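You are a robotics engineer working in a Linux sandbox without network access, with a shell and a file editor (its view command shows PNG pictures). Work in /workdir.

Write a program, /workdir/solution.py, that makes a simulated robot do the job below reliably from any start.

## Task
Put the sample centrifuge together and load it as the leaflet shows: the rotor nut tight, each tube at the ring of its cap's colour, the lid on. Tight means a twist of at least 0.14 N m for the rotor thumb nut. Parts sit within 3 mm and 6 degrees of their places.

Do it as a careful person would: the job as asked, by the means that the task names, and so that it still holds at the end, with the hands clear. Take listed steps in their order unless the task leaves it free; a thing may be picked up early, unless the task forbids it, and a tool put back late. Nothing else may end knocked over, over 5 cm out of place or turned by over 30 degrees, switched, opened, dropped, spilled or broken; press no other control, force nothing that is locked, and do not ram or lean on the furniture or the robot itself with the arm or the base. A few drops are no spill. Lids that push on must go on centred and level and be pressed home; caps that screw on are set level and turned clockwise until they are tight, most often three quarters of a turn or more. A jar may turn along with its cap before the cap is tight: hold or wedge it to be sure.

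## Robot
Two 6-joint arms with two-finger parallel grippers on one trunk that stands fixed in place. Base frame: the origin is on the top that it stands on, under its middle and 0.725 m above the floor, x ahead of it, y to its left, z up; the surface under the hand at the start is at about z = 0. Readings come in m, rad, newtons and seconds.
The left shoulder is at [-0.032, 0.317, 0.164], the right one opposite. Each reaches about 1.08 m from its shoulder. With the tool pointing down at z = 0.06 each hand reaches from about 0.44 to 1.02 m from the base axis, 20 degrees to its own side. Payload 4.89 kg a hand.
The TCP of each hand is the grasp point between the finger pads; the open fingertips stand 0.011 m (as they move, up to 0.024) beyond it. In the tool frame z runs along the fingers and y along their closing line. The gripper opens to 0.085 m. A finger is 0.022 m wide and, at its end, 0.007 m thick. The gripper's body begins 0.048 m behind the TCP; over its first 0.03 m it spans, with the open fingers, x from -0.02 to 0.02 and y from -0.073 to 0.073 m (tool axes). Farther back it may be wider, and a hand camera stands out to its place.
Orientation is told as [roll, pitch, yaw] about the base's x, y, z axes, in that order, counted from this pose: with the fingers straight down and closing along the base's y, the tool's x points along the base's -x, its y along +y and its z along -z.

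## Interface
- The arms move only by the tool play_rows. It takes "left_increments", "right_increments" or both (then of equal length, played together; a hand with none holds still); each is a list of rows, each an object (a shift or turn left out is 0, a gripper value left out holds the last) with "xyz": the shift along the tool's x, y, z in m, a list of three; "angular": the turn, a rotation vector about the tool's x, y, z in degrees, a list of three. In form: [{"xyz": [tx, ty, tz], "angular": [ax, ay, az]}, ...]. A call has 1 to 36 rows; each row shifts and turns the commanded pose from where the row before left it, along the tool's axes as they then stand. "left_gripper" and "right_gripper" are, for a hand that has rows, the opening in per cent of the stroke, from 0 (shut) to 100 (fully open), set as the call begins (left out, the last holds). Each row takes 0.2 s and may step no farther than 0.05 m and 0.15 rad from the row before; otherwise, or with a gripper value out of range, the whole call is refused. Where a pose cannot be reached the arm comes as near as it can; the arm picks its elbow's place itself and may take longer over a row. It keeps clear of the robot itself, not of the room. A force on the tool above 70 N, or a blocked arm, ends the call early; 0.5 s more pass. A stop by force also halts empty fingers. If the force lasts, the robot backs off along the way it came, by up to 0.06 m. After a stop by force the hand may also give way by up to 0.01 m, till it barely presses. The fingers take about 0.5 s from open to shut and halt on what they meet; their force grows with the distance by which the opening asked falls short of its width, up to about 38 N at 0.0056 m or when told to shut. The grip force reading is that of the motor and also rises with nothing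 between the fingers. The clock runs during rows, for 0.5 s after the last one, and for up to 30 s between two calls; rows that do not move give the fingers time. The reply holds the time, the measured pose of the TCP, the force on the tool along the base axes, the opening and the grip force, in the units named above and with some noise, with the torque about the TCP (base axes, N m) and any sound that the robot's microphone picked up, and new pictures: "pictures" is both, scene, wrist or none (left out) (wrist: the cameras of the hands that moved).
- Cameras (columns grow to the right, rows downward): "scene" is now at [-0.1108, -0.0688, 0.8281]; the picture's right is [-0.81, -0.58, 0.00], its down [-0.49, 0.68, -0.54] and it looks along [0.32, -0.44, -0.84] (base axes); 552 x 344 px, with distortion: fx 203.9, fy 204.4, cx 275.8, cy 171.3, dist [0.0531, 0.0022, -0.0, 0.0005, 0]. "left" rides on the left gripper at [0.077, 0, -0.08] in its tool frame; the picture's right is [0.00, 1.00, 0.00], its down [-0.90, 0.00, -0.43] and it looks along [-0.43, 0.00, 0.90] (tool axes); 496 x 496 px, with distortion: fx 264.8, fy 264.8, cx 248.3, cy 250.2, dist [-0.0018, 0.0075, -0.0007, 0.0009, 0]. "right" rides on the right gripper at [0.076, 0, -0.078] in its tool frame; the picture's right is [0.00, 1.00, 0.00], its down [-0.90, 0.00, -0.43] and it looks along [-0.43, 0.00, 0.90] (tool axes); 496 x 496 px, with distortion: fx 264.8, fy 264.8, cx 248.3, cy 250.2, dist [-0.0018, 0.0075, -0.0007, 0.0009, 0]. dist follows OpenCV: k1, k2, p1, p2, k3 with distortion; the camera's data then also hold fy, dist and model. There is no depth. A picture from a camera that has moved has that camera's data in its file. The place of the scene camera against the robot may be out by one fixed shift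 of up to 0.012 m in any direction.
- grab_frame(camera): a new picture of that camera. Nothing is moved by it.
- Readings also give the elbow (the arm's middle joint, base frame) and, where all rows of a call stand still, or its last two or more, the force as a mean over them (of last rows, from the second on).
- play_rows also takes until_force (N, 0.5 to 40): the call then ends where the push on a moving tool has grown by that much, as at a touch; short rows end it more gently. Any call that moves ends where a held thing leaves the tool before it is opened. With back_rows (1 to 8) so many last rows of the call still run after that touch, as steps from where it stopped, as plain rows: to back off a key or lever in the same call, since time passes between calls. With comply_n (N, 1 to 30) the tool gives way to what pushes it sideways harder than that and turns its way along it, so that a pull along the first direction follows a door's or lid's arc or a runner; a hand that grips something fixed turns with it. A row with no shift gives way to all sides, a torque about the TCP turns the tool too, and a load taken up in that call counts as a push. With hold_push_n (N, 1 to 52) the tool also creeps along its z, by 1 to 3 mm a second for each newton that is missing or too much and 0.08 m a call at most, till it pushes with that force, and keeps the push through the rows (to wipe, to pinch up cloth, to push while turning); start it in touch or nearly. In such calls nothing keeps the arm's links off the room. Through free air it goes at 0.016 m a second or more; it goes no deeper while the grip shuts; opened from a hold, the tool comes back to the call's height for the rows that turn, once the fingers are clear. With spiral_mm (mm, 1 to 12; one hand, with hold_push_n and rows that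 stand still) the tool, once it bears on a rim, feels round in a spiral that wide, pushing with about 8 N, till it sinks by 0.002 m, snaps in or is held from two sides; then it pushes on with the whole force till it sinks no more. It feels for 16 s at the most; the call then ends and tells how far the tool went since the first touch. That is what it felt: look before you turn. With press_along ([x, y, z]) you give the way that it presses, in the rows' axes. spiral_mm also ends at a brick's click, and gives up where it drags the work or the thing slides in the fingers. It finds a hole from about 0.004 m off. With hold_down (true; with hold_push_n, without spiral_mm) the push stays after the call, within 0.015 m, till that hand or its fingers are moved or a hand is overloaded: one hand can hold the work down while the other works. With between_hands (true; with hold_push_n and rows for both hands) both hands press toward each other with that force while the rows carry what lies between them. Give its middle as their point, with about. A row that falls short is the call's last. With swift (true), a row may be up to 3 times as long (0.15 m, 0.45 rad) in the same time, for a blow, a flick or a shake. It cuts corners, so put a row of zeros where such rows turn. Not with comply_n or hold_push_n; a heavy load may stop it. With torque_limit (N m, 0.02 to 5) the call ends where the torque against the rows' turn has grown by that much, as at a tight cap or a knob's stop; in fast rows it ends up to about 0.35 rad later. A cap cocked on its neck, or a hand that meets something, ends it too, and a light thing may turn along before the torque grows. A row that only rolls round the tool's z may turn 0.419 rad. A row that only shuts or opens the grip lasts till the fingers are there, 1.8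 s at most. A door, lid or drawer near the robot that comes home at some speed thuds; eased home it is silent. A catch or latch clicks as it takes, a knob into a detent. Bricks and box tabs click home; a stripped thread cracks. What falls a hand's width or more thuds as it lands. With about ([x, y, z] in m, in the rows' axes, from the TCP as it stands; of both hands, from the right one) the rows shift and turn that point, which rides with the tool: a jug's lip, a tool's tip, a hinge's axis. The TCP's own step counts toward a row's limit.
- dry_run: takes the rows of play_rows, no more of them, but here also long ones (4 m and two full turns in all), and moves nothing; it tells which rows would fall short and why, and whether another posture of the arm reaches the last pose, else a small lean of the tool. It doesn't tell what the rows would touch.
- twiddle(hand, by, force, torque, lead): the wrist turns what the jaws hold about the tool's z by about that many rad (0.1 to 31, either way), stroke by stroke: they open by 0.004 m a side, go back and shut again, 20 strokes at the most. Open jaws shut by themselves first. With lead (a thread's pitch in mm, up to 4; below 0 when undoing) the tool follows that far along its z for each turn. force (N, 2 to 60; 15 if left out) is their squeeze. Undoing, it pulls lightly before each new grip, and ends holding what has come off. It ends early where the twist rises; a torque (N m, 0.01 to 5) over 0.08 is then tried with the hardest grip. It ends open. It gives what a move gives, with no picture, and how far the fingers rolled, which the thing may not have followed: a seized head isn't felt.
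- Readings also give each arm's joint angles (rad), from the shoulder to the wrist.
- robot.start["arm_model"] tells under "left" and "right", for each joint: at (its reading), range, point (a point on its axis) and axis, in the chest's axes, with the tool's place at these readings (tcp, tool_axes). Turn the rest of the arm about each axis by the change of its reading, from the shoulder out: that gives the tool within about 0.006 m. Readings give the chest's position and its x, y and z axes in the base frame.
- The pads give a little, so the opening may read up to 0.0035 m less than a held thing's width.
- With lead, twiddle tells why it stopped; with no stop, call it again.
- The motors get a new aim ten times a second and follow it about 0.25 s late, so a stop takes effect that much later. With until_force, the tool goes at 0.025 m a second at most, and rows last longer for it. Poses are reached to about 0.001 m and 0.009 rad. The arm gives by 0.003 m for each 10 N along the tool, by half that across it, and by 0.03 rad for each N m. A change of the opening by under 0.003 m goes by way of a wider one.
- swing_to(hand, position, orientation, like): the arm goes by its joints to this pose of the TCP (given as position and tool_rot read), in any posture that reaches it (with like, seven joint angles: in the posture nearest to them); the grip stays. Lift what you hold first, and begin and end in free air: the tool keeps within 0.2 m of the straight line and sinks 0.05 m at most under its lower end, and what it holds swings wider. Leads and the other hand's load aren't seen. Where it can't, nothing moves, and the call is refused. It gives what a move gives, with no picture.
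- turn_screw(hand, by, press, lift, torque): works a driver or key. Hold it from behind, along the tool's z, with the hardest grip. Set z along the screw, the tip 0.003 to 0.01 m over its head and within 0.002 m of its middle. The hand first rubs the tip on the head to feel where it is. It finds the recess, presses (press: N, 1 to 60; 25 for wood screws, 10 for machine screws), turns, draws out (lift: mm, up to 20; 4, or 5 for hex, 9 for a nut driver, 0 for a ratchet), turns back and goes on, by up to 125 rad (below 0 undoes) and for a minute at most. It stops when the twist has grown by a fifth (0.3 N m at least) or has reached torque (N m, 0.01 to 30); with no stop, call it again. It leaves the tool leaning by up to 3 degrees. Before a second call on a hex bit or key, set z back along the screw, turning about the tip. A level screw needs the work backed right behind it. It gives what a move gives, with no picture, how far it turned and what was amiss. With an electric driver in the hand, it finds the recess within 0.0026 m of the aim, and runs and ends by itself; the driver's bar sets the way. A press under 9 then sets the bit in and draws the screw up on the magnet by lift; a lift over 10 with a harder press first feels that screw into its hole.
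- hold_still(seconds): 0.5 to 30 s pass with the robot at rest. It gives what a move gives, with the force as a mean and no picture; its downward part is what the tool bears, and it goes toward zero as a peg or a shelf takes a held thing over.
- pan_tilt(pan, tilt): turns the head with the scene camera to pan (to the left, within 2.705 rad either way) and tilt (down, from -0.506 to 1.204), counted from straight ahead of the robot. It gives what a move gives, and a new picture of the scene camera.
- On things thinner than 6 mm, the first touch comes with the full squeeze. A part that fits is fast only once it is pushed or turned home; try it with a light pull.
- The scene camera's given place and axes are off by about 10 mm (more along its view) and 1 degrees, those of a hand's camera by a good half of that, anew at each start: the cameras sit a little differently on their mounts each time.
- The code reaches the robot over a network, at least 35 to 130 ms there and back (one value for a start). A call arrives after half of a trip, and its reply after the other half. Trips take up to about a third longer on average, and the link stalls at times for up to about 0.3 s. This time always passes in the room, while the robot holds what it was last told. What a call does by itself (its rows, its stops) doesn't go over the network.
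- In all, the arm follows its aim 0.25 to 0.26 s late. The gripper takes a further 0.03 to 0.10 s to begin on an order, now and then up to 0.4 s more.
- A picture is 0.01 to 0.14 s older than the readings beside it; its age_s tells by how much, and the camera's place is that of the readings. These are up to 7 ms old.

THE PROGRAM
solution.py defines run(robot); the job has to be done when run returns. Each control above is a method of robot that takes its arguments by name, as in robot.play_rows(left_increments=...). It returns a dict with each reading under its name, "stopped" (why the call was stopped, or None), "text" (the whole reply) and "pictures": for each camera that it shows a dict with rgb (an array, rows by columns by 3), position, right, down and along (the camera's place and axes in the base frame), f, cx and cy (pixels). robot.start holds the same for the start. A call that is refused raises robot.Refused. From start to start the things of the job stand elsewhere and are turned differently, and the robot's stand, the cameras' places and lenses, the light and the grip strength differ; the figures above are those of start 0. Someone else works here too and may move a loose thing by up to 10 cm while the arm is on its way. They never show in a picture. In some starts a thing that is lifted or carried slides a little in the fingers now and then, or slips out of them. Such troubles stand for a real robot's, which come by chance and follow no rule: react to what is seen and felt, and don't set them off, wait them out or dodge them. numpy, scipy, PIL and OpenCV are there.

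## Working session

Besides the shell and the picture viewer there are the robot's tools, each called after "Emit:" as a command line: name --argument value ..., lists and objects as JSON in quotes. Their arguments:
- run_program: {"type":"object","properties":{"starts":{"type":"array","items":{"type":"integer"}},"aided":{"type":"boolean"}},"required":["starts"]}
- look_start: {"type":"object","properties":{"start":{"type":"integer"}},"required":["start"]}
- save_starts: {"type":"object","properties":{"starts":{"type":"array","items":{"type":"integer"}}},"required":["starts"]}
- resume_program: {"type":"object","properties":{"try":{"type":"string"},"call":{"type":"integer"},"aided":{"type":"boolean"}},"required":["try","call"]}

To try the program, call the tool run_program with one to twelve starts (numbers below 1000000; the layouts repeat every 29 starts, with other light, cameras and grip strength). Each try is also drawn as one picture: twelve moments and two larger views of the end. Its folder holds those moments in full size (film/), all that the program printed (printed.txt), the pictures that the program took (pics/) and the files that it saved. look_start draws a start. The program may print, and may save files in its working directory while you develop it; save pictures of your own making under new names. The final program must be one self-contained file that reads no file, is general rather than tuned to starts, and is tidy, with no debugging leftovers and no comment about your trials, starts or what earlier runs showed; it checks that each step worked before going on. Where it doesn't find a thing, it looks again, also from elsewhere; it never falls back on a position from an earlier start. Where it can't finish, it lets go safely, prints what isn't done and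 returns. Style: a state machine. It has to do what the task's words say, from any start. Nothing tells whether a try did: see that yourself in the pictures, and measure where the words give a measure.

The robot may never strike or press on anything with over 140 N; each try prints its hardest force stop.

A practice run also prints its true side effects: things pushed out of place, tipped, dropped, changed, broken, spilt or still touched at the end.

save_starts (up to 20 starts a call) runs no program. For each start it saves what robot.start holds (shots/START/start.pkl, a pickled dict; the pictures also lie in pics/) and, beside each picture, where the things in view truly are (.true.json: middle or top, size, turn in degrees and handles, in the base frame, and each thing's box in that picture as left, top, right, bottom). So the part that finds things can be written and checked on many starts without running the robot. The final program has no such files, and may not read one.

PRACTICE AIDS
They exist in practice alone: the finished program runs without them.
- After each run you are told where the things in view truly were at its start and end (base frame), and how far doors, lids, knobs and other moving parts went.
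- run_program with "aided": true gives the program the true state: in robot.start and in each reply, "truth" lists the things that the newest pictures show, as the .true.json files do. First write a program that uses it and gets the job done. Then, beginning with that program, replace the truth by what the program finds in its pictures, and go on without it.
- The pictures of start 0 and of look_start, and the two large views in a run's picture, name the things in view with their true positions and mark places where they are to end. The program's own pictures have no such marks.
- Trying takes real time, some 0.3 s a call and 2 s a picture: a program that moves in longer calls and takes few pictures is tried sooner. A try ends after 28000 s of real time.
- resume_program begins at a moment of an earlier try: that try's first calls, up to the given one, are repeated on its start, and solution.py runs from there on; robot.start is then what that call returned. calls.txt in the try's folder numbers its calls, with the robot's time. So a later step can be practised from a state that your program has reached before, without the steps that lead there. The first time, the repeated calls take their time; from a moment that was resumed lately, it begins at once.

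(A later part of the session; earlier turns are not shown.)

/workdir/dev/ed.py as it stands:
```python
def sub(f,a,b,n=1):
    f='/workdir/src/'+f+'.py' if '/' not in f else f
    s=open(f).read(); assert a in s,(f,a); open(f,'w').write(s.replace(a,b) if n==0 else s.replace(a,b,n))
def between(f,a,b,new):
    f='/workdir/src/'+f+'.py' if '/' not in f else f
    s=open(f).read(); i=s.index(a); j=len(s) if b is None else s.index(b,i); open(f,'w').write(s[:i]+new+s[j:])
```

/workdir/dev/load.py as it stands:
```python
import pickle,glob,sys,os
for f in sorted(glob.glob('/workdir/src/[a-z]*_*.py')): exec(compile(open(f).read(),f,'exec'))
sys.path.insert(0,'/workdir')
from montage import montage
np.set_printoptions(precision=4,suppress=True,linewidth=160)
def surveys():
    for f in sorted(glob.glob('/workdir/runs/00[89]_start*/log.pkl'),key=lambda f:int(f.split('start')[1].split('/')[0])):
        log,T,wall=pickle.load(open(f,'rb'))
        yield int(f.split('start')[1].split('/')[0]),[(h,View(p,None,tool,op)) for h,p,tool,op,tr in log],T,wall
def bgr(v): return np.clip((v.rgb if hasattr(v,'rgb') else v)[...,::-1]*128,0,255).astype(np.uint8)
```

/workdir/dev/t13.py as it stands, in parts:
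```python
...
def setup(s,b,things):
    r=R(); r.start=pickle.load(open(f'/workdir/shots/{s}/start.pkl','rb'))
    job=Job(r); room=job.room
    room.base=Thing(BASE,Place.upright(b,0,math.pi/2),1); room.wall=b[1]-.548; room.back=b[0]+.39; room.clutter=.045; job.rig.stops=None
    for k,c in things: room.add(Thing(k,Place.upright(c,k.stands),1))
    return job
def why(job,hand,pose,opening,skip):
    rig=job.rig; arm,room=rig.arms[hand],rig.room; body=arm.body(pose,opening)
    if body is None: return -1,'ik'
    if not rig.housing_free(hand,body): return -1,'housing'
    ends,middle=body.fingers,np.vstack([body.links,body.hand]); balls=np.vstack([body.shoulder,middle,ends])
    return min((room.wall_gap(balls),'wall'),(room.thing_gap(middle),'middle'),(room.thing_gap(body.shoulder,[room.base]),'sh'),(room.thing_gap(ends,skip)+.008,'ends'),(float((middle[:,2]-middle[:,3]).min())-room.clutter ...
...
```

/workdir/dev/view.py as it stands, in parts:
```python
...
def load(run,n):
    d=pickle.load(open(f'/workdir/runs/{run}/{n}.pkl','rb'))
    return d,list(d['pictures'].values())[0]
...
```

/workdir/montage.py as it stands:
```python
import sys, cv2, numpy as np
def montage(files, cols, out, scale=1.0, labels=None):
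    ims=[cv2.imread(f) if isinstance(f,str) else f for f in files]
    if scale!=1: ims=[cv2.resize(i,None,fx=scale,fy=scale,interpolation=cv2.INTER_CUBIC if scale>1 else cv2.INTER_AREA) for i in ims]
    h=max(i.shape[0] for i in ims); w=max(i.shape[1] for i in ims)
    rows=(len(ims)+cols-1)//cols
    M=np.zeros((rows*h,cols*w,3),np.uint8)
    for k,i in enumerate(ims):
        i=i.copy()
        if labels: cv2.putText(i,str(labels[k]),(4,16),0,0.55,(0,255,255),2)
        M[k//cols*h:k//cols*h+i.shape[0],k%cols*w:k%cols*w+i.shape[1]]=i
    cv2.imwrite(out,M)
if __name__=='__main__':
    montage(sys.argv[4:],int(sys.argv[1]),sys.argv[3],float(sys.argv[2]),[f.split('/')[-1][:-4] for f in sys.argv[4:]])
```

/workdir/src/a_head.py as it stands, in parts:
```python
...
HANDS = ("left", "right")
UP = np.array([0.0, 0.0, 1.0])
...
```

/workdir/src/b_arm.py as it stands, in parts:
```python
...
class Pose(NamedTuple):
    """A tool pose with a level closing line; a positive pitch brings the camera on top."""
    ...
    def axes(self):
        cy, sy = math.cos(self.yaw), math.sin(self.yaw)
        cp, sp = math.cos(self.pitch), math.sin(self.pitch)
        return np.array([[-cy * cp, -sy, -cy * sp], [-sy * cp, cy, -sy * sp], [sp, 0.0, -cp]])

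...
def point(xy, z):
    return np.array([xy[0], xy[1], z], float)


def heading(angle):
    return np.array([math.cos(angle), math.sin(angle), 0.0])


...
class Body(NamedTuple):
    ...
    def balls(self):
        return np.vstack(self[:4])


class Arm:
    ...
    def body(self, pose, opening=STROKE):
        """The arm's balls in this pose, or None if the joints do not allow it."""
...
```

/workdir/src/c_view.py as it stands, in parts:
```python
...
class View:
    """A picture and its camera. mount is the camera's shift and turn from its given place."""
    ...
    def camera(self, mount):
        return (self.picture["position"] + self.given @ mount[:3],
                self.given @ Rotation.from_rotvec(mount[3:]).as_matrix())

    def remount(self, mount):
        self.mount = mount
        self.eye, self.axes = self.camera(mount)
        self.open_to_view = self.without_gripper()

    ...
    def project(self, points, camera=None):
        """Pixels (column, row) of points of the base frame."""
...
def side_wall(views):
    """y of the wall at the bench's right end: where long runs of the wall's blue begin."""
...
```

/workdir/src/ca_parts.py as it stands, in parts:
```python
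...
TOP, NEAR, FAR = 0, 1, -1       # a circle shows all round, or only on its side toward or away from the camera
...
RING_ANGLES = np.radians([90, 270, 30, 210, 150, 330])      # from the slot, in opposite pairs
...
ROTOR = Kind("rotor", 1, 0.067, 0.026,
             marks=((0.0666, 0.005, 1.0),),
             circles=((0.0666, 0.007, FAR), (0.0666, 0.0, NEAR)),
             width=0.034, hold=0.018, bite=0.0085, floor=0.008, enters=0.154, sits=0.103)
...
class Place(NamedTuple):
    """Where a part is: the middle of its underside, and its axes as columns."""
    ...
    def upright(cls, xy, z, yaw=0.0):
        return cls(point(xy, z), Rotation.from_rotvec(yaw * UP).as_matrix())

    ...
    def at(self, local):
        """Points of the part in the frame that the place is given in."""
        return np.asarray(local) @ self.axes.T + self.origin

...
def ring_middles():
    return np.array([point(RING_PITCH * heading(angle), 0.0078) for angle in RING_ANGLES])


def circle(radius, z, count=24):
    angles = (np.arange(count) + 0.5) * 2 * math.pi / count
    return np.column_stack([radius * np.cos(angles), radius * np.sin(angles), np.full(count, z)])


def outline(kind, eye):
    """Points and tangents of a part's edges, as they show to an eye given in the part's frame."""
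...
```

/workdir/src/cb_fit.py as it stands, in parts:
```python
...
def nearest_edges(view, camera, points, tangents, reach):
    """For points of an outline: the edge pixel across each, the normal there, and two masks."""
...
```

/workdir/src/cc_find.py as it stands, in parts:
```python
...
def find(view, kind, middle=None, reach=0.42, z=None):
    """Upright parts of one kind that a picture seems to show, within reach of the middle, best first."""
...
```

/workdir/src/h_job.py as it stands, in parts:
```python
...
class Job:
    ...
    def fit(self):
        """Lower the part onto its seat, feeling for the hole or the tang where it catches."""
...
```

View /workdir/runs/020_start9/film.png

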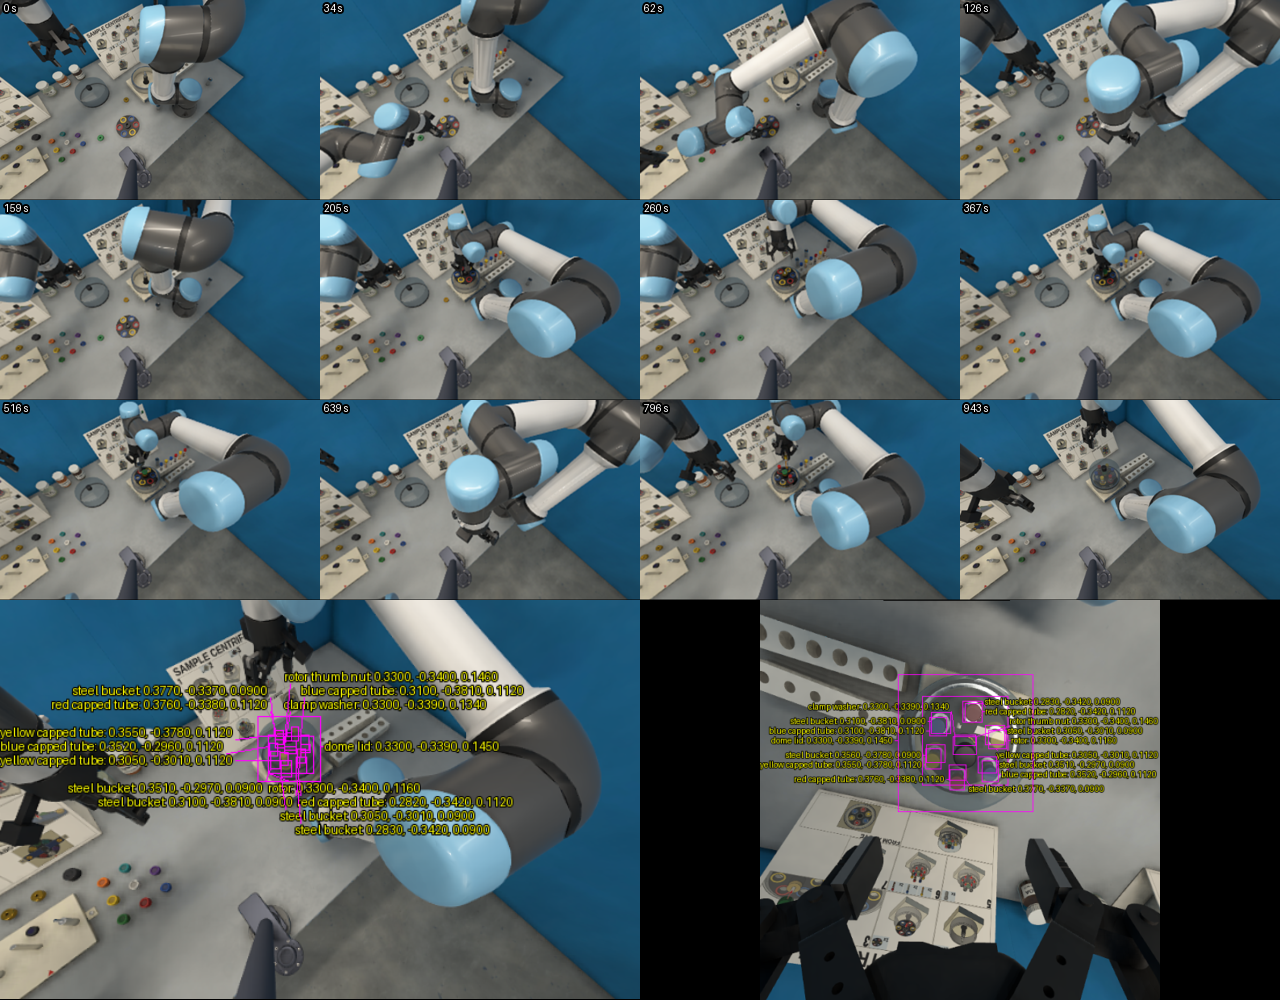

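```bash
cd /workdir; L=runs/020_start9/log.txt; awk '/^CHOOSE \[rotor/,/^CHOOSE \[washer/' $L | cut -c1-330; grep -n "TROUBLE" $L; grep -E "in_hand|mounts|wall" $L | cut -c1-170
```

```text
CHOOSE [rotor] #26 t=159 cpu=51
  plan 1.77 right [ 0.1876 -0.0837]  0.79 0.0 True
APPROACH [rotor] #26 t=159 cpu=54
    #27 r 26 {'right_gripper': 63.529411764705884} p[ 0.1856 -0.0831  0.1009] r[0.005 0.002 0.787] w0.0541 F[-0.7, 0.3, 0.0] 
  fit rotor [ 0.189  -0.0838  0.    ] d [-0.1  0.9  0. ] yaw -0.555 match 0.84 shown 0.89
GRIP [rotor] #27 t=171 cpu=55
    #28 r 16 {'until_force': 5} p[ 0.1875 -0.0822  0.0357] r[0.005 0.    0.787] w0.0541 F[-0.3, 0.1, 0.4] 
    #29 r 4 {'right_gripper': 0.0} p[ 0.1876 -0.0821  0.0358] r[0.005 0.    0.787] w0.0332 F[0.9, 0.1, -1.3] 
    #30 r 6  p[ 0.1879 -0.0832  0.1072] r[0.006 0.    0.785] w0.0332 F[-0.1, -0.3, -0.9] 
CARRY [rotor] #30 t=179 cpu=55
    #31 r 16  p[ 0.3287 -0.3385  0.2261] r[ 0.     0.003 -0.225] w0.033 F[-0.5, -0.1, -1.2] 
  in_hand rotor d [0.3 0.4 3.4] turn [ 0.    -0.006 -0.018] match 0.93
FIT [rotor] #31 t=183 cpu=55
    #32 r 1  p[ 0.3287 -0.3384  0.2256] r[ 0.003  0.013 -0.243] w0.033 F[-0.8, 0.3, -1.1] 
    #33 r 5  p[ 0.3294 -0.3392  0.2044] r[ 0.003  0.011 -0.243] w0.033 F[0.6, -0.3, -0.8] 
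    #34 r 3  p[ 0.3304 -0.3392  0.2029] r[ 0.003  0.011 -0.243] w0.033 F[0.2, -0.6, -1.6] 
    #35 r 22 {'until_force': 7} p[ 0.3305 -0.3391  0.1664] r[ 0.     0.004 -0.242] w0.033 F[1.6, 0.2, -1.3] stopped in row 15 (right hand): the force on the tool changed by as much as was asked; the commanded pose now lies on the row's line, as far along as the tool got
    #36 r 3  p[ 0.331  -0.3383  0.1695] r[ 0.005  0.014 -0.209] w0.033 F[0.6, 0.0, -1.9] 
    #37 r 11 {'until_force': 7} p[ 0.3303 -0.3391  0.1671] r[ 0.002  0.014 -0.21 ] w0.033 F[-0.2, 0.3, -1.2] stopped in row 4 (right hand): the force on the tool changed by as much as was asked; the commanded pose now lies on the row's line, as far along as the tool got
    #38 r 2  p[ 0.3303 -0.338   0.1693] r[-0.002  0.009 -0.288] w0.033 F[0.1, 0.4, -1.5] 
    #39 r 11 {'until_force': 7} p[ 0.3306 -0.3389  0.1664] r[-0.004  0.005 -0.286] w0.033 F[1.7, -2.4, -0.5] stopped in row 3 (right hand): the force on the tool changed by as much as was asked; the commanded pose now lies on the row's line, as far along as the tool got
    #40 r 3  p[ 0.33   -0.3383  0.1694] r[ 0.002  0.009 -0.168] w0.033 F[0.5, -0.3, -0.9] 
    #41 r 11 {'until_force': 7} p[ 0.3304 -0.339   0.1668] r[-0.002  0.005 -0.169] w0.033 F[1.0, -0.6, -0.7] stopped in row 4 (right hand): the force on the tool changed by as much as was asked; the commanded pose now lies on the row's line, as far along as the tool got
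    #42 r 3  p[ 0.3303 -0.3387  0.1692] r[ 0.003  0.014 -0.323] w0.033 F[-0.2, 0.4, -2.4] 
    #43 r 11 {'until_force': 7} p[ 0.331  -0.3399  0.1655] r[-0.004  0.003 -0.319] w0.033 F[2.8, -1.7, -2.7] stopped in row 4 (right hand): the force on the tool changed by as much as was asked; the commanded pose now lies on the row's line, as far along as the tool got
    #44 r 4  p[ 0.3301 -0.3384  0.1704] r[ 0.012  0.014 -0.112] w0.033 F[-0.4, 0.7, -1.9] 
    #45 r 11 {'until_force': 7} p[ 0.3307 -0.3376  0.1686] r[ 0.012  0.014 -0.112] w0.033 F[-0.2, 0.3, 0.3] stopped in row 3 (right hand): the force on the tool changed by as much as was asked; the commanded pose now lies on the row's line, as far along as the tool got
    #46 r 4  p[ 0.3298 -0.3397  0.1691] r[-0.003  0.01  -0.388] w0.033 F[-1.0, 0.8, -2.3] 
    #47 r 11 {'until_force': 7} p[ 0.3299 -0.3396  0.1683] r[-0.003  0.01  -0.388] w0.033 F[-0.4, 0.5, 1.7] stopped in row 3 (right hand): the force on the tool changed by as much as was asked; the commanded pose now lies on the row's line, as far along as the tool got
  TROUBLE the rotor stays 26 mm above its seat
RECOVER [rotor] #47 t=206 cpu=55
    #48 r 5  p[ 0.3312 -0.3398  0.2254] r[-0.003  0.01  -0.388] w0.033 F[0.2, -1.2, -1.7] 
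CARRY [rotor] #48 t=207 cpu=55
    #49 r 4  p[ 0.3319 -0.3393  0.2282] r[ 0.004  0.008 -0.248] w0.033 F[0.5, 0.2, -1.6] 
  in_hand rotor d [-0.4  0.   0.2] turn [ 0.    -0.018 -0.001] match 0.97
FIT [rotor] #49 t=209 cpu=55
    #50 r 1  p[ 0.3318 -0.3393  0.2276] r[ 0.     0.019 -0.248] w0.033 F[0.2, 0.2, -1.6] 
    #51 r 5  p[ 0.3314 -0.3389  0.2018] r[ 0.     0.019 -0.248] w0.033 F[0.6, -0.4, -0.7] 
    #52 r 3  p[ 0.3314 -0.34    0.2033] r[ 0.     0.019 -0.248] w0.033 F[-0.2, -0.2, -1.4] 
    #53 r 23 {'until_force': 7} p[ 0.332  -0.34    0.1444] r[ 0.     0.019 -0.248] w0.033 F[0.5, -0.8, -0.1] stopped in row 22 (right hand): the force on the tool changed by as much as was asked; the commanded pose now lies on the row's line, as far along as the tool got
    #54 r 3 {'right_gripper': 54.11764705882352} p[ 0.332  -0.34    0.1444] r[ 0.     0.019 -0.248] w0.0466 F[-0.2, 0.4, -0.3] 
    #55 r 4  p[ 0.3329 -0.3402  0.2052] r[ 0.     0.017 -0.248] w0.0466 F[0.7, -1.0, 1.1] 
CHECK [rotor] #55 t=220 cpu=55
    #56 r 2 {'right_gripper': 99.99999999999999} p[ 0.3328 -0.3402  0.2051] r[ 0.     0.019 -0.248] w0.0853 F[0.1, -0.5, 0.9] 
  fit rotor [ 0.331  -0.339   0.1043] d [-3.2  0.8  1.3] yaw -1.570 match 0.96 shown 1.00
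CHOOSE [washer] #56 t=222 cpu=55
64:  TROUBLE the rotor stays 26 mm above its seat
103:  TROUBLE the washer does not show in its place
168:  TROUBLE the bucket stays 41 mm above its seat
  wall -0.8800000000000006 base [ 0.3321 -0.3409  0.    ] 0.0 [('rotor', '', 0.193, -0.087, 0.54)]
  mounts {'left': array([-0.0042,  0.0045, -0.0113,  0.0047,  0.0052, -0.0092]), 'right': array([ 0.0032,  0.0038, -0.0133,  0.0087, -0.0013, -0.0146])}
  wall -0.8920000000000006 base [ 0.3302 -0.3388 -0.0005] 1.5720042155249265 [('rotor', '', 0.193, -0.087, 0.54)]
  wall -0.8920000000000006 base [ 0.3302 -0.3388 -0.0005] 1.5720042155249265 [('rotor', '', 0.188, -0.084, 4.64), ('washer', '', 0.335, -0.175, 4.3), ('nut', '', 0.23, 0.
  in_hand rotor d [0.3 0.4 3.4] turn [ 0.    -0.006 -0.018] match 0.93
  in_hand rotor d [-0.4  0.   0.2] turn [ 0.    -0.018 -0.001] match 0.97
  in_hand washer d [-0.6  0.6 -1.5] turn [ 0.    -0.022  0.   ] match 0.86
  in_hand nut d [-2.6  0.5  1.7] turn [ 0.002 -0.     0.   ] match 0.79
  in_hand bucket d [ 6.2  0.7 -5.1] turn [-0.002  0.066  0.   ] match 0.81
  in_hand bucket d [-6.9 -0.3 -0.1] turn [ 0.004 -0.081 -0.   ] match 0.73
  in_hand bucket d [ 0.4 -0.1 -1.3] turn [-0.008  0.001 -0.   ] match 0.82
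  in_hand bucket d [ 0.4  0.3 -0.8] turn [0.    0.009 0.   ] match 0.67
  in_hand bucket d [-1.  -1.9 -1.2] turn [ 0.009 -0.002  0.   ] match 0.87
  in_hand bucket d [-2.3 -0.6 -1.2] turn [ 0.013 -0.004  0.   ] match 0.91
  in_hand bucket d [ 0.2  0.5 -0.6] turn [-0.001  0.002  0.   ] match 0.71
  in_hand tube d [-3.   0.1 -0.8] turn [ 0.001 -0.02   0.   ] match 0.75
  in_hand tube d [ 1.7 -0.7 -0.3] turn [-0.001  0.02  -0.   ] match 1.00
  in_hand tube d [-2.7  0.7 -0.7] turn [-0.001 -0.024 -0.   ] match 1.00
  in_hand tube d [-1.7 -1.3 -0.9] turn [ 0.    -0.008 -0.   ] match 0.90
  in_hand tube d [ 0.6 -0.9 -1.4] turn [0.001 0.018 0.   ] match 1.00
  in_hand tube d [ 0.8  0.2 -0.2] turn [-0.    -0.005  0.   ] match 1.00
  in_hand lid d [ 5.   0.8 -1.5] turn [-0.002  0.004 -0.   ] match 0.68
```

```bash
cd /workdir/dev; cat >> load.py <<'E'
def tried(run):
    d=glob.glob(f'/workdir/runs/{run}*')[0]; out=[]
    for m in pickle.load(open(d+'/views.pkl','rb')):
        f=f"{d}/pics/{m['n']:03d}_{m['hand']}.png"
        if not os.path.exists(f): continue
        v=View(dict(m['picture'],rgb=cv2.imread(f)[...,::-1]),m['mount'],Place(*m['tool']),m['opening'],m['hand'],m['screens']); v.m=m; out.append(v)
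    return out
def draw(v,kind,place,im=None,col=(0,255,0),scale=1):
    im=cv2.resize(bgr(v),None,fx=scale,fy=scale,interpolation=cv2.INTER_CUBIC) if im is None else im
    pts,_=outline(kind,(v.eye-place.origin)@place.axes)
    for u in v.project(place.at(pts)): cv2.circle(im,tuple(np.rint((u+.5)*scale-.5).astype(int).tolist()),0 if scale<2 else 1,col,-1)
    return im
E
cat > t14.py <<'E'
from load import *
vs=tried(sys.argv[1]); hand=sys.argv[2]
cal=[v for v in vs if v.hand==hand and v.m['state']=='calibrate']
mount=[v for v in vs if v.hand==hand][-1].mount
print('mount',mount)
for v in cal:
    v.remount(mount); t=find(v,ROTOR,None,.2)[0]; f=fit([v],ROTOR,t.place,(.003,.003,.003,0,0,.05)); print('cal',v.m['n'],f.place.origin,'%.3f %.2f'%(f.place.yaw,f.match),np.linalg.norm(v.eye-f.place.origin).round(3),v.picture.get('age_s'),Rotation.from_matrix(v.tool.axes@Pose(UP).axes.T).as_euler('xyz').round(2))
for v in vs:
    if v.hand==hand and v.m['rotor'] is not None and v.m['state'] in('carry','check','tighten') and not v.m['step'].startswith('lid'):
        f=fit([v],ROTOR,Place(*v.m['rotor']),(.003,.003,.003,0,0,.05),reaches=(7,4,2.5,1.5))
        print(v.m['n'],v.m['state'],v.m['step'],f.place.origin,'%.3f %.2f'%(f.place.yaw,f.match),v.picture.get('age_s'),Rotation.from_matrix(v.tool.axes@Pose(UP).axes.T).as_euler('xyz').round(2))
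E
python3 t14.py 020_start9 right
```

```text
mount [ 0.0032  0.0038 -0.0133  0.0087 -0.0013 -0.0146]
69 check washer [ 0.3312 -0.3398  0.1037] -1.565 0.21 0.04 [-0.    0.3  -0.53]
145 carry bucket 4 [ 0.332  -0.3392  0.1063] -1.527 0.18 0.041 [0.   0.01 2.14]
173 carry bucket 6 [ 0.3294 -0.3398  0.104 ] -1.466 0.20 0.026 [ 0.   -0.26 -2.02]
180 check bucket 6 [ 0.3322 -0.3375  0.1014] -1.496 0.13 0.039 [ 0.   -0.26 -2.03]
```

```bash
cd /workdir; ls runs/020_start9/pics/*.png | xargs -n1 basename | tr '\n' ' ' | head -c 700; echo; python3 -c "
import pickle; print([(m['n'],m['hand'][0]) for m in pickle.load(open('runs/020_start9/views.pkl','rb'))][:40])"; wc -l runs/020_start9/calls.txt
```

```text
000_left.png 000_right.png 000_scene.png 001_left.png 003_right.png 006_left.png 007_left.png 009_left.png 012_left.png 014_left.png 017_right.png 020_right.png 022_right.png 023_right.png 025_right.png 029_left.png 031_left.png 034_right.png 037_right.png 039_right.png 041_left.png 043_right.png 048_right.png 069_right.png 077_right.png 078_right.png 083_right.png 090_right.png 091_right.png 092_right.png 095_right.png 100_right.png 110_right.png 123_right.png 124_right.png 128_right.png 137_right.png 145_right.png 146_right.png 150_right.png 158_right.png 159_right.png 163_right.png 173_right.png 174_right.png 180_right.png 187_right.png 190_left.png 195_left.png 202_left.png 206_right.png
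[(0, 'r'), (1, 'l'), (2, 'r'), (4, 'l'), (5, 'l'), (6, 'l'), (8, 'l'), (9, 'l'), (11, 'r'), (13, 'r'), (14, 'r'), (15, 'r'), (16, 'r'), (19, 'l'), (20, 'l'), (22, 'r'), (24, 'r'), (25, 'r'), (26, 'l'), (27, 'r'), (31, 'r'), (49, 'r'), (56, 'r'), (57, 'r'), (61, 'r'), (67, 'r'), (68, 'r'), (69, 'r'), (71, 'r'), (75, 'r'), (84, 'r'), (93, 'r'), (94, 'r'), (98, 'r'), (106, 'r'), (113, 'r'), (114, 'r'), (118, 'r'), (125, 'r'), (126, 'r')]
268 runs/020_start9/calls.txt
```

```bash
cd /workdir/dev; python3 - <<'E'
from ed import *
between('/workdir/dev/load.py','def tried','def draw','''def tried(run):
    d=glob.glob(f'/workdir/runs/{run}')[0]; out=[]
    files=sorted((f for f in glob.glob(d+'/pics/*.png') if not os.path.basename(f).startswith('000') and 'scene' not in f),key=lambda f:int(os.path.basename(f).split('_')[0]))
    ms=[m for m in pickle.load(open(d+'/views.pkl','rb')) if m['n']]
    for m,f in zip(ms,files[len(files)-len(ms):]):
        assert m['hand'] in os.path.basename(f)
        v=View(dict(m['picture'],rgb=cv2.imread(f)[...,::-1]),m['mount'],Place(*m['tool']),m['opening'],m['hand'],m['screens']); v.m=m; v.file=f; out.append(v)
    return out
''')
E
python3 t14.py 020_start9 right
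```

```text
mount [ 0.0032  0.0038 -0.0133  0.0087 -0.0013 -0.0146]
cal 11 [ 0.1885 -0.0836  0.0007] -0.555 0.94 0.283 0.041 [-0.   -0.2   2.61]
cal 13 [ 0.1885 -0.0837  0.0008] -0.556 0.96 0.281 0.03 [0.   0.55 1.83]
cal 14 [ 0.1882 -0.0837  0.0008] -0.555 0.95 0.279 0.019 [ 0.   -0.2   1.05]
cal 15 [ 0.1885 -0.0838  0.0005] -0.555 0.96 0.281 0.033 [ 0.    0.55 -0.26]
cal 16 [ 0.1885 -0.0837  0.0004] -0.555 0.96 0.281 0.037 [ 0.   0.2 -2.1]
56 check rotor [ 0.331  -0.339   0.1043] -1.571 0.96 0.023 [ 0.    0.02 -0.25]
61 carry washer [ 0.3313 -0.3392  0.1039] -1.571 0.84 0.032 [ 0.    0.01 -0.26]
67 check washer [ 0.3313 -0.3394  0.1042] -1.570 0.96 0.039 [ 0.    0.03 -0.26]
68 check washer [ 0.3314 -0.3388  0.1038] -1.569 0.95 0.016 [0.   0.   2.62]
69 check washer [ 0.3312 -0.3391  0.1039] -1.570 0.97 0.04 [-0.    0.3  -0.53]
75 carry nut [ 0.3313 -0.3394  0.1041] -1.570 0.87 0.031 [-0.    0.   -0.27]
84 tighten nut [ 0.331  -0.339   0.1039] -1.570 0.89 0.031 [-0.    0.   -0.26]
93 check nut [ 0.3312 -0.3392  0.1039] -1.570 0.91 0.019 [ 0.   -0.01 -0.06]
98 carry bucket 1 [ 0.3307 -0.3393  0.1036] -1.570 0.96 0.043 [0. 0. 0.]
106 carry bucket 1 [ 0.3299 -0.339   0.1039] -1.571 0.96 0.039 [ 0.   -0.06 -0.35]
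113 check bucket 1 [ 0.33   -0.3395  0.1044] -1.546 0.93 0.042 [ 0.    0.03 -0.35]
118 carry bucket 2 [ 0.3318 -0.3386  0.1038] -1.545 0.95 0.042 [-0.    0.   -3.12]
125 check bucket 2 [ 0.3319 -0.3384  0.1045] -1.538 0.94 0.039 [-0.01  0.   -3.12]
130 carry bucket 3 [ 0.3304 -0.3385  0.1038] -1.537 0.90 0.014 [-0.    0.02 -1.02]
139 check bucket 3 [ 0.3304 -0.3388  0.1048] -1.523 0.91 0.025 [-0.    0.04 -1.02]
145 carry bucket 4 [ 0.3316 -0.3394  0.1036] -1.523 0.89 0.041 [0.   0.01 2.14]
152 check bucket 4 [ 0.3319 -0.3396  0.1048] -1.522 0.88 0.038 [0.   0.01 2.14]
173 carry bucket 6 [ 0.331  -0.338   0.1038] -1.500 0.88 0.026 [ 0.   -0.26 -2.02]
180 check bucket 6 [ 0.331  -0.3379  0.1046] -1.500 0.79 0.039 [ 0.   -0.26 -2.03]
185 carry tube 1 [ 0.3304 -0.3394  0.1033] -1.501 0.82 0.018 [0.   0.   0.07]
192 check tube 1 [ 0.3303 -0.3396  0.1042] -1.505 0.86 0.034 [0.   0.02 0.07]
197 carry tube 2 [ 0.332  -0.3385  0.1034] -1.506 0.75 0.024 [ 0.    0.   -3.07]
203 check tube 2 [ 0.3319 -0.3385  0.1041] -1.506 0.81 0.02 [ 0.   -0.02 -3.07]
208 carry tube 3 [ 0.3304 -0.3385  0.1037] -1.507 0.79 0.013 [ 0.    0.01 -0.98]
215 check tube 3 [ 0.3303 -0.3388  0.1042] -1.502 0.79 0.025 [ 0.    0.03 -0.98]
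221 carry tube 4 [ 0.3321 -0.3396  0.1035] -1.502 0.79 0.02 [-0.    0.    2.16]
228 check tube 4 [ 0.3317 -0.3391  0.1045] -1.505 0.78 0.032 [-0.    0.01  2.16]
233 carry tube 5 [ 0.3311 -0.34    0.1033] -1.505 0.75 0.025 [-0.   -0.    1.11]
240 check tube 5 [ 0.3312 -0.3397  0.1043] -1.510 0.71 0.02 [ 0.   -0.01  1.11]
245 carry tube 6 [ 0.3312 -0.338   0.1035] -1.510 0.75 0.027 [ 0.   -0.   -2.03]
252 check tube 6 [ 0.331  -0.3382  0.1041] -1.505 0.69 0.015 [ 0.    0.01 -2.03]
```

```bash
cd /workdir/dev; cat > t15.py <<'E'
from load import *
def rings_px(v,place):
    f=fit([v],ROTOR,place,(.005,.005,.01,.02,.02,.05),reaches=(7,4,2.5,1.5)); return f,v.project(f.place.at(ring_middles()))
def bundle(run,hand,show=True):
    vs=[v for v in tried(run) if v.hand==hand]; mount=vs[-1].mount; obs=[]
    for v in vs:
        v.remount(mount)
        if v.m['state']=='calibrate' or (v.m['state']=='approach' and v.m['step']=='rotor'):
            t=find(v,ROTOR,None,.2)[0]; f,px=rings_px(v,t.place); obs.append((v,0,px,f.place))
        elif v.m['rotor'] is not None and v.m['state'] in('carry','check','tighten') and not v.m['step'].startswith(('lid','tube')):
            f,px=rings_px(v,Place(*v.m['rotor']))
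            if f.match>.75: obs.append((v,1,px,f.place))
    x0=np.concatenate([mount,[o for o in obs if o[1]==0][0][3].origin,[o for o in obs if o[1]==1][0][3].origin,[o[3].yaw for o in obs]])
    def res(x): return np.concatenate([(v.project(Place.upright(x[6+3*g:9+3*g],x[8+3*g],x[12+i]).at(ring_middles()),v.camera(x[:6]))-px).ravel() for i,(v,g,px,_) in enumerate(obs)])
    r=least_squares(res,x0,x_scale=.01,loss='soft_l1',f_scale=.2); x=r.x
    if show: print(run,hand,len(obs),'rms',np.sqrt(np.mean(r.fun**2)).round(3),'\n used',mount,'\n best',x[:6],'bench',x[6:9],'mounted',x[9:12])
    return x[:6]
if __name__=='__main__':
    for run in sys.argv[1:]: bundle(run,'right')
E
python3 t15.py 020_start9 020_start2
```

```text
020_start9 right 25 rms 0.33 
 used [ 0.0032  0.0038 -0.0133  0.0087 -0.0013 -0.0146] 
 best [ 0.0046  0.0038 -0.0119  0.0087 -0.0064 -0.0119] bench [ 0.1886 -0.0836  0.0005] mounted [ 0.3312 -0.339   0.1033]
020_start2 right 22 rms 0.454 
 used [-0.0018  0.0038 -0.0075 -0.0027  0.0014 -0.0028] 
 best [-0.0014  0.0052 -0.006   0.0027  0.0003 -0.0037] bench [ 0.2866  0.1974 -0.    ] mounted [ 0.3288 -0.0396  0.1035]
```

```bash
cd /workdir/dev; cat > t16.py <<'E'
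from t15 import *
def gather(run,hand):
    vs=[v for v in tried(run) if v.hand==hand]; mount=vs[-1].mount; obs=[]
    for v in vs:
        v.remount(mount)
        if v.m['state']=='calibrate' or (v.m['state']=='approach' and v.m['step']=='rotor'):
            t=find(v,ROTOR,None,.2)[0]; f,px=rings_px(v,t.place); obs.append((v,0,px,f.place))
        elif v.m['rotor'] is not None and v.m['state'] in('carry','check','tighten') and not v.m['step'].startswith(('lid','tube')):
            f,px=rings_px(v,Place(*v.m['rotor']))
            if f.match>.75: obs.append((v,1,px,f.place))
    return mount,obs
if __name__=='__main__':
  for run in sys.argv[1:]:
    mount,obs=gather(run,'right')
    for name,sl in (('mount',[0,0,0,0,0]),('+f',[1,0,0,0,0]),('+f,c',[1,1,1,0,0]),('+k1',[1,1,1,1,0]),('+scale',[0,0,0,0,1]),('all',[1,1,1,1,1])):
        x0=np.concatenate([mount,[o for o in obs if o[1]==0][0][3].origin,[o for o in obs if o[1]==1][0][3].origin,np.zeros(5),[o[3].yaw for o in obs]])
        def res(x):
            e=x[12:17]*sl; out=[]
            for i,(v,g,px,_) in enumerate(obs):
                u=v.project(Place.upright(x[6+3*g:9+3*g],x[8+3*g],x[17+i]).at(ring_middles()*(1+e[4],1+e[4],1)),v.camera(x[:6])); c=np.array([v.picture['cx'],v.picture['cy']]); r2=(((u-c)/265)**2).sum(1,keepdims=True)
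                out.append((c+(u-c)*(1+e[0]+e[3]*r2)+e[1:3]*100-px).ravel())
            return np.concatenate(out+[x[12:17]*.01])
        r=least_squares(res,x0,x_scale=.01,loss='soft_l1',f_scale=.2); x=r.x
        print(run,name,'rms',np.sqrt(np.mean(r.fun**2)).round(3),x[:6],x[6:12],x[12:17])
        if name=='mount': R=r.fun[:-5].reshape(-1,6,2)
    for o,q in zip(obs,R): print(o[0].m['n'],o[0].m['state'],q.mean(0).round(2),q.std(0).round(2),o[2].mean(0).round(0))
E
python3 t16.py 020_start2
```

```text
020_start2 mount rms 0.449 [-0.0014  0.0052 -0.006   0.0027  0.0003 -0.0037] [ 0.2866  0.1974 -0.      0.3288 -0.0396  0.1035] [-0.  0.  0.  0.  0.]
020_start2 +f rms 0.447 [-0.0014  0.0049 -0.005   0.0016  0.0001 -0.0037] [ 0.2866  0.1973  0.0001  0.3288 -0.0396  0.1035] [-0.0055  0.     -0.      0.      0.    ]
020_start2 +f,c rms 0.448 [-0.0014  0.0055 -0.0066 -0.0043  0.0004 -0.0036] [ 0.2866  0.1973  0.0001  0.3289 -0.0396  0.1038] [-0.0004  0.0009  0.0212 -0.     -0.    ]
020_start2 +k1 rms 0.441 [-0.0013  0.0055 -0.0072  0.0112  0.0009 -0.0039] [ 0.2866  0.1973  0.0001  0.3289 -0.0396  0.1038] [ 0.0008  0.0028 -0.0199  0.0315 -0.    ]
020_start2 +scale rms 0.293 [-0.0012  0.0043 -0.0042 -0.0005 -0.0006 -0.0034] [ 0.2866  0.1973  0.0001  0.3288 -0.0396  0.1039] [-0.      0.     -0.      0.     -0.0151]
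020_start2 all rms 0.293 [-0.0012  0.0043 -0.0045  0.0015  0.0006 -0.0035] [ 0.2866  0.1973  0.0001  0.3288 -0.0396  0.1039] [ 0.0012  0.0031 -0.0051  0.0041 -0.015 ]
10 calibrate [-0.16  0.04] [0.14 0.12] [244. 251.]
11 calibrate [-0.03 -0.2 ] [0.15 0.21] [253. 249.]
12 calibrate [-0.14  0.06] [0.23 0.28] [255. 239.]
13 calibrate [0.05 0.12] [0.14 0.12] [249. 238.]
15 calibrate [-0.17 -0.17] [0.15 0.25] [244. 240.]
60 carry [ 0.25 -0.74] [0.29 0.5 ] [251. 227.]
67 check [ 0.26 -0.66] [0.26 0.4 ] [249. 231.]
68 check [-0.02 -0.35] [0.25 0.3 ] [249. 240.]
69 check [0.15 0.17] [0.2  0.23] [251. 229.]
74 carry [-0.14 -0.88] [0.22 0.26] [250. 277.]
100 carry [0.16 0.34] [0.18 0.22] [251. 157.]
107 check [0.03 0.38] [0.13 0.18] [251. 171.]
109 check [ 0.19 -0.82] [0.28 0.3 ] [237. 284.]
110 check [-0.15  0.57] [0.12 0.09] [266. 186.]
116 carry [ 0.56 -0.46] [0.2  0.28] [251. 153.]
123 check [0.21 0.13] [0.1  0.12] [251. 173.]
129 carry [-0.24  0.59] [0.15 0.2 ] [267. 160.]
136 check [-0.1  -0.56] [0.14 0.28] [277. 173.]
142 carry [0.09 0.83] [0.14 0.13] [250. 126.]
151 check [-0.46  0.29] [0.05 0.06] [245. 150.]
154 check [0.31 0.35] [0.26 0.25] [198. 214.]
156 check [-0.37 -0.75] [0.25 0.32] [300. 263.]
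```

```bash
cd /workdir/dev; cat > t17.py <<'E'
# rotor model from edge bundles
from load import *
M=pickle.load(open('mounts2.pkl','rb'))
def model(q,eye):
    P=[];T=[];G=[]
    for g,(radius,z,side) in enumerate(((q[0],q[1],FAR),(q[2],q[3],NEAR))):
        o=circle(1.,0,60); rim=radius*o+z*UP; facing=((eye-.0666*o)*o).sum(1)/np.linalg.norm(eye-.0666*o,axis=1)
        sh={NEAR:facing>.1,FAR:facing<0}[side]; P.append(rim[sh]); T.append(np.cross(UP,o[sh])); G+=[g]*sh.sum()
    for a in RING_ANGLES: P.append(point(q[4]*heading(a),q[6])+circle(q[5],0)); T.append(np.cross(UP,circle(1.,0))); G+=[2]*24
    return np.vstack(P),np.vstack(T),np.array(G)
q0=np.array([.0666,.007,.0666,0,.0475,.0181,.0078]); out=[]
for s,views,T,wall in surveys():
    (c,t),=[(c,t) for (n,c),t in T.items() if n=='rotor'][:1]
    for hand in HANDS:
        if (s,hand) not in M: continue
        pl=Place.upright(c,0,0); vs=[]
        for h,v in views:
            if h!=hand: continue
            v.remount(M[s,h]); ts=find(v,ROTOR,np.array(c[:2]),.01)
            if ts:
                f=fit([v],ROTOR,ts[0].place,(.002,.002,.002,0,0,.05))
                if f.match>.8 and f.shown>.95: vs.append(v); pl=f.place
        if len(vs)<6: continue
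        x=np.concatenate([M[s,hand],pl.origin[:2],[pl.yaw],q0])
        for reach in (2.5,1.5):
            P=lambda x:Place.upright(x[6:8],0,x[8]); ms=[]
            for v in vs:
                cam=v.camera(x[:6]); e=(cam[0]-P(x).origin)@P(x).axes; p,tg,g=model(x[9:],e)
                px,nm,seen,found=nearest_edges(v,cam,P(x).at(p),tg@P(x).axes.T,reach); ms.append((e,px,nm,found))
            def res(x): return np.concatenate([(((v.project(P(x).at(model(x[9:],e)[0]),v.camera(x[:6]))-px)*nm).sum(1))[f] for v,(e,px,nm,f) in zip(vs,ms)]+[(x[9:]-q0)/.01])
            r=least_squares(res,x,x_scale=.01,loss='cauchy',f_scale=.3); x=r.x
        print(s,hand,len(vs),'d',np.round([np.linalg.norm(v.eye-pl.origin) for v in vs],2).max(),(x[9:]*1000).round(2),'dm',((x[:6]-M[s,hand])*1000).round(1),'xy',((x[6:8]-c[:2])*1000).round(1),'%.2f'%np.median(abs(r.fun)),t['size']); out.append(x[9:])
print(np.median(out,0)*1000,np.std(out,0)*1000)
E
python3 t17.py
```

```text
0 right 7 d 0.42 [66.07  7.79 66.17  0.65 47.08 18.01  8.16] dm [ 0.1 -0.3  1.6 -1.5 -0.6  6.2] xy [0.3 1.3] 0.12 [0.132, 0.132, 0.026]
1 right 6 d 0.41 [65.98  7.43 66.04  0.55 47.01 18.09  7.98] dm [-0.1 -0.1  1.8 -0.5  0.3 -1.7] xy [-1.2  0.6] 0.15 [0.132, 0.132, 0.026]
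3 left 7 d 0.46 [66.09  7.25 66.56  1.37 47.04 18.    7.76] dm [-0.6 -0.2  1.6 -0.8  2.9 -0.8] xy [ 0.3 -1.3] 0.11 [0.132, 0.132, 0.026]
4 right 8 d 0.45 [66.15  7.28 66.41  0.86 47.09 18.08  7.79] dm [-0.6 -0.2  1.2 -1.   2.7 -3.9] xy [-0.1 -0.2] 0.15 [0.132, 0.132, 0.026]
5 left 6 d 0.4 [66.17  7.28 66.43  0.89 47.1  18.01  7.77] dm [ 0.1 -0.1  1.4 -0.2 -0.3  1.2] xy [-0.5  0.6] 0.13 [0.132, 0.132, 0.026]
9 left 6 d 0.41 [66.04  7.66 66.15  0.93 46.98 17.9   8.13] dm [ 0.4 -0.1  1.9 -0.3 -1.7  3. ] xy [-0.4  0.7] 0.11 [0.132, 0.132, 0.026]
11 left 7 d 0.47 [65.99  6.95 66.22  0.2  47.   18.    7.41] dm [-0.3 -0.1  1.7 -0.5  1.2 -5.3] xy [1.1 1.1] 0.13 [0.132, 0.132, 0.026]
11 right 7 d 0.43 [65.89  7.61 65.95  0.61 46.91 17.94  8.05] dm [-0.2  0.1  2.2  0.3  1.1 -4.6] xy [ 1.8 -0.2] 0.12 [0.132, 0.132, 0.026]
13 left 10 d 0.51 [66.01  7.17 66.09  0.15 46.97 17.96  7.68] dm [-0.4 -0.3  1.8 -1.1  1.8 -2.4] xy [-2.   0.3] 0.13 [0.132, 0.132, 0.026]
17 left 6 d 0.41 [65.82  7.34 66.28  0.89 46.91 17.92  7.59] dm [ 0.5 -0.9  2.3 -4.5 -2.4  5.9] xy [-0.1  0.7] 0.13 [0.132, 0.132, 0.026]
19 left 9 d 0.46 [66.08  7.77 66.36  1.02 47.03 17.94  8.13] dm [ 0.1  0.2  1.5  0.5 -0.5 -0.6] xy [1.3 0.8] 0.11 [0.132, 0.132, 0.026]
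20 left 7 d 0.44 [65.98  7.3  66.27  0.82 47.02 18.12  7.82] dm [ 0.2 -0.5  1.5 -2.5 -1.3  6.3] xy [ 1.  -0.1] 0.17 [0.132, 0.132, 0.026]
20 right 7 d 0.4 [66.14  7.75 66.12  0.53 47.12 18.11  8.28] dm [ 1.  -0.4  1.4 -1.8 -4.7  4.1] xy [ 0.5 -1. ] 0.15 [0.132, 0.132, 0.026]
21 left 7 d 0.43 [66.12  7.28 66.36  0.4  47.06 17.9   7.58] dm [ 0.6 -0.6  1.6 -2.7 -3.1  4.4] xy [-0.8  0.9] 0.13 [0.132, 0.132, 0.026]
22 left 6 d 0.44 [66.08  7.59 66.38  0.57 47.05 17.89  7.87] dm [-0.5 -0.6  1.6 -2.9  2.4 -1.4] xy [-0.4 -1.3] 0.10 [0.132, 0.132, 0.026]
22 right 6 d 0.4 [66.16  8.04 66.21  0.53 47.14 17.99  8.36] dm [ 0.5 -0.1  1.2 -0.5 -2.5  5.7] xy [-1.2 -0.2] 0.13 [0.132, 0.132, 0.026]
23 left 7 d 0.45 [65.96  7.01 66.41  0.81 47.05 18.11  7.5 ] dm [-0.6 -0.7  1.7 -3.5  3.2 -1. ] xy [ 0.7 -0.5] 0.16 [0.132, 0.132, 0.026]
23 right 7 d 0.41 [66.07  7.8  66.09  0.76 47.04 17.98  8.3 ] dm [ 0.2 -0.3  1.7 -1.1 -1.  -4.2] xy [-0.3 -1.4] 0.12 [0.132, 0.132, 0.026]
[66.0709  7.3843 66.2411  0.7077 47.0442 17.9917  7.8438] [0.0935 0.2936 0.1568 0.2876 0.0617 0.0748 0.2812]
```

```bash
cd /workdir; L=runs/020_start2/log.txt; grep -E "^    #" $L | awk '$2=="l"' | tail -12 | cut -c1-200; grep -E "^    #(12[4-9]|15[7-9]) " $L | cut -c1-200; awk '/^TIGHTEN/,/^CHECK/' $L | cut -c1-420
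```

```text
    #95 l 19  p[0.2693 0.0574 0.3593] r[ 0.003 -0.007 -1.047] w0.0853 F[1.1, -0.1, 0.1] 
    #115 l 3  p[0.3581 0.1242 0.3593] r[-0.005  0.    -0.785] w0.0853 F[0.0, -0.4, 0.5] 
    #153 l 3  p[0.2729 0.2092 0.3586] r[-0.001 -0.007 -0.787] w0.0853 F[-0.8, 0.5, 0.6] 
    #155 l 3  p[0.3205 0.2712 0.3586] r[-0.005  0.002 -0.527] w0.0853 F[0.0, -0.6, 0.1] 
    #157 l 23  p[0.3359 0.8967 0.3592] r[-0.002  0.002  1.049] w0.0853 F[-0.5, -0.2, 0.0] 
    #158 l 1  p[0.3364 0.8962 0.3594] r[0.    0.001 1.047] w0.0853 F[0.3, -0.3, 0.4] 
    #159 l 1  p[0.3364 0.8962 0.3594] r[0.002 0.001 1.047] w0.0853 F[0.3, -0.4, 0.3] 
    #160 l 1  p[0.3364 0.8962 0.3594] r[0.    0.001 1.047] w0.0853 F[0.3, 0.2, 0.1] 
    #161 l 1  p[0.3364 0.8962 0.3594] r[0.    0.001 1.047] w0.0853 F[-0.5, -0.4, -0.4] 
    #162 l 1  p[0.3364 0.8962 0.3594] r[0.002 0.001 1.047] w0.0853 F[-0.1, 0.4, 0.1] 
    #163 l 1  p[0.3364 0.8962 0.3594] r[0.    0.001 1.047] w0.0853 F[-0.4, -0.2, 0.4] 
    #164 l 1  p[0.3364 0.8962 0.3594] r[0.    0.001 1.047] w0.0853 F[0.8, 0.5, -0.2] 
    #124 r 14 {'right_gripper': 56.47058823529411} p[ 0.1099 -0.0621  0.1327] r[-0.003  0.003  1.833] w0.0481 F[-0.5, -0.5, -0.1] 
    #125 r 15 {'until_force': 5} p[ 0.1103 -0.0613  0.0732] r[-0.003  0.003  1.834] w0.0481 F[-0.3, 0.1, -1.3] 
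    #126 r 4 {'right_gripper': 0.0} p[ 0.1103 -0.0612  0.0734] r[-0.003  0.001  1.834] w0.028 F[-0.6, -0.6, -0.1] 
    #127 r 6  p[ 0.1102 -0.0601  0.1435] r[-0.003  0.003  1.834] w0.028 F[-0.6, 0.4, -0.4] 
    #128 r 6  p[ 0.112  -0.0602  0.2076] r[-0.003  0.003  1.833] w0.028 F[0.0, 1.2, -0.5] the right forearm leant on something, up to 24 N
    #129 r 25  p[ 0.3552 -0.0798  0.2644] r[ 0.004  0.002 -0.684] w0.028 F[-0.1, 0.5, -1.1] the right forearm leant on something, up to 24 N
    #157 l 23  p[0.3359 0.8967 0.3592] r[-0.002  0.002  1.049] w0.0853 F[-0.5, -0.2, 0.0] 
    #158 l 1  p[0.3364 0.8962 0.3594] r[0.    0.001 1.047] w0.0853 F[0.3, -0.3, 0.4] 
    #159 l 1  p[0.3364 0.8962 0.3594] r[0.002 0.001 1.047] w0.0853 F[0.3, -0.4, 0.3] 
TIGHTEN [nut] #82 t=355 cpu=87
    #83 r 10  p[ 0.2719 -0.2074  0.3594] r[0.007 0.    0.784] w0.0446 F[1.1, -0.1, -0.3] 
    #84 l 21 {'left_gripper': 61.17647058823529} p[ 0.3283 -0.037   0.2394] r[ 0.003  0.005 -0.787] w0.0524 F[-1.0, 0.2, 0.6] 
  fit rotor [ 0.3296 -0.0406  0.103 ] d [ 0.3 -1.5  0. ] yaw -1.557 match 0.89 shown 0.99
    #85 l 6  p[ 0.3289 -0.0388  0.2042] r[ 0.003  0.005 -0.787] w0.0524 F[-0.2, 0.1, -0.6] 
    #86 l 3  p[ 0.3297 -0.0398  0.2043] r[ 0.003  0.005 -0.787] w0.0524 F[0.1, -0.6, -0.4] 
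    #87 l 7 {'until_force': 6} p[ 0.3283 -0.0391  0.1691] r[ 0.004  0.007 -0.787] w0.0524 F[0.6, 0.4, -0.1] 
    #88 l 0 {'hand': 'left', 'by': 25, 'force': 15, 'torque': 0.3, 'lead': 1.25} p[ 0.33   -0.04    0.1669] r[-0.009  0.     2.871] w0.047 F[-0.8, -0.7, -0.4] fingers rolled: 18.326 | strokes: 7
    #89 l 1 {'until_force': 6} p[ 0.3286 -0.0408  0.169 ] r[0.    0.002 2.871] w0.0476 F[-0.4, -0.2, 0.5] 
    #90 l 0 {'hand': 'left', 'by': 25, 'force': 15, 'torque': 0.3, 'lead': 1.25} p[ 0.3297 -0.04    0.1665] r[-0.005 -0.005  2.866] w0.0476 F[0.2, -0.7, -0.6] fingers rolled: 15.708 | strokes: 6
    #91 l 1 {'until_force': 6} p[ 0.3298 -0.0398  0.1685] r[ 0.004 -0.003  2.866] w0.0476 F[0.0, 0.0, -0.2] 
    #92 l 0 {'hand': 'left', 'by': 25, 'force': 15, 'torque': 0.3, 'lead': 1.25} p[ 0.3301 -0.0393  0.1679] r[-0.005 -0.002  1.215] w0.0476 F[-0.2, 0.3, 0.5] fingers rolled: 3.63 | strokes: 5 | stopped: the twist at the wrist rose to the torque asked for
    #93 l 4  p[ 0.3298 -0.0383  0.2282] r[-0.007  0.     1.215] w0.0476 F[0.2, -0.1, 0.5] 
CHECK [nut] #93 t=538 cpu=88
```

```bash
cd /workdir/dev; cat > t18.py <<'E'
from t13 import *
job=setup(2,(.33,-.04),[]); job.room.wall=-.586
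for z in (.1435,.17,.19,.2076,.23):
    p=Pose(np.array([.112,-.0602,z]),1.833); b=job.rig.arms['right'].body(p,.028)
    print(z,why(job,'right',p,.028,[]),'elbow end',b.links[0],'ymin',(b.balls[:,1]-b.balls[:,3]).min())
for s,views,T,wall in surveys():
    M=pickle.load(open('mounts2.pkl','rb'))
    for h,v in views:
        if (s,h) in M: v.remount(M[s,h])
    b=[c for n,c in T if n=='centrifuge base']
    print(s,b,side_wall([v for h,v in views]))
E
python3 t18.py; grep -h "leant\|struck\|bump" ../runs/020*/log.txt | cut -c1-200
```

```text
0.1435 (0.025559307257470958, 'pole') elbow end [-0.0155 -0.4974  0.5759  0.058 ] ymin -0.5553794028269694
0.17 (0.01731309570359068, 'wall') elbow end [-0.0232 -0.5107  0.5717  0.058 ] ymin -0.5686869042964093
0.19 (0.009204612349324064, 'wall') elbow end [-0.0278 -0.5188  0.5688  0.058 ] ymin -0.576795387650676
0.2076 (0.0033166491506689197, 'wall') elbow end [-0.0312 -0.5247  0.5666  0.058 ] ymin -0.5826833508493311
0.23 (-0.0026389656621210247, 'wall') elbow end [-0.0346 -0.5306  0.5642  0.058 ] ymin -0.588638965662121
0 [(0.33, -0.54, 0.077)] -1.0920000000000007
1 [(0.331, -0.44, 0.077)] -0.9920000000000007
3 [(0.23, 0.01, 0.077)] None
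4 [(0.33, -0.44, 0.077)] -0.9920000000000007
5 [(0.28, 0.01, 0.077)] None
9 [(0.33, -0.34, 0.077)] -0.8920000000000006
11 [(0.33, -0.34, 0.077)] -0.8920000000000006
13 [] None
17 [] None
19 [] -0.5440000000000003
20 [(0.33, -0.54, 0.077)] -1.0920000000000007
21 [(0.33, -0.14, 0.077)] -0.6920000000000004
22 [(0.33, -0.44, 0.077)] -0.9920000000000007
23 [(0.33, -0.54, 0.077)] -1.0920000000000007
    #128 r 6  p[ 0.112  -0.0602  0.2076] r[-0.003  0.003  1.833] w0.028 F[0.0, 1.2, -0.5] the right forearm leant on something, up to 24 N
    #129 r 25  p[ 0.3552 -0.0798  0.2644] r[ 0.004  0.002 -0.684] w0.028 F[-0.1, 0.5, -1.1] the right forearm leant on something, up to 24 N
```

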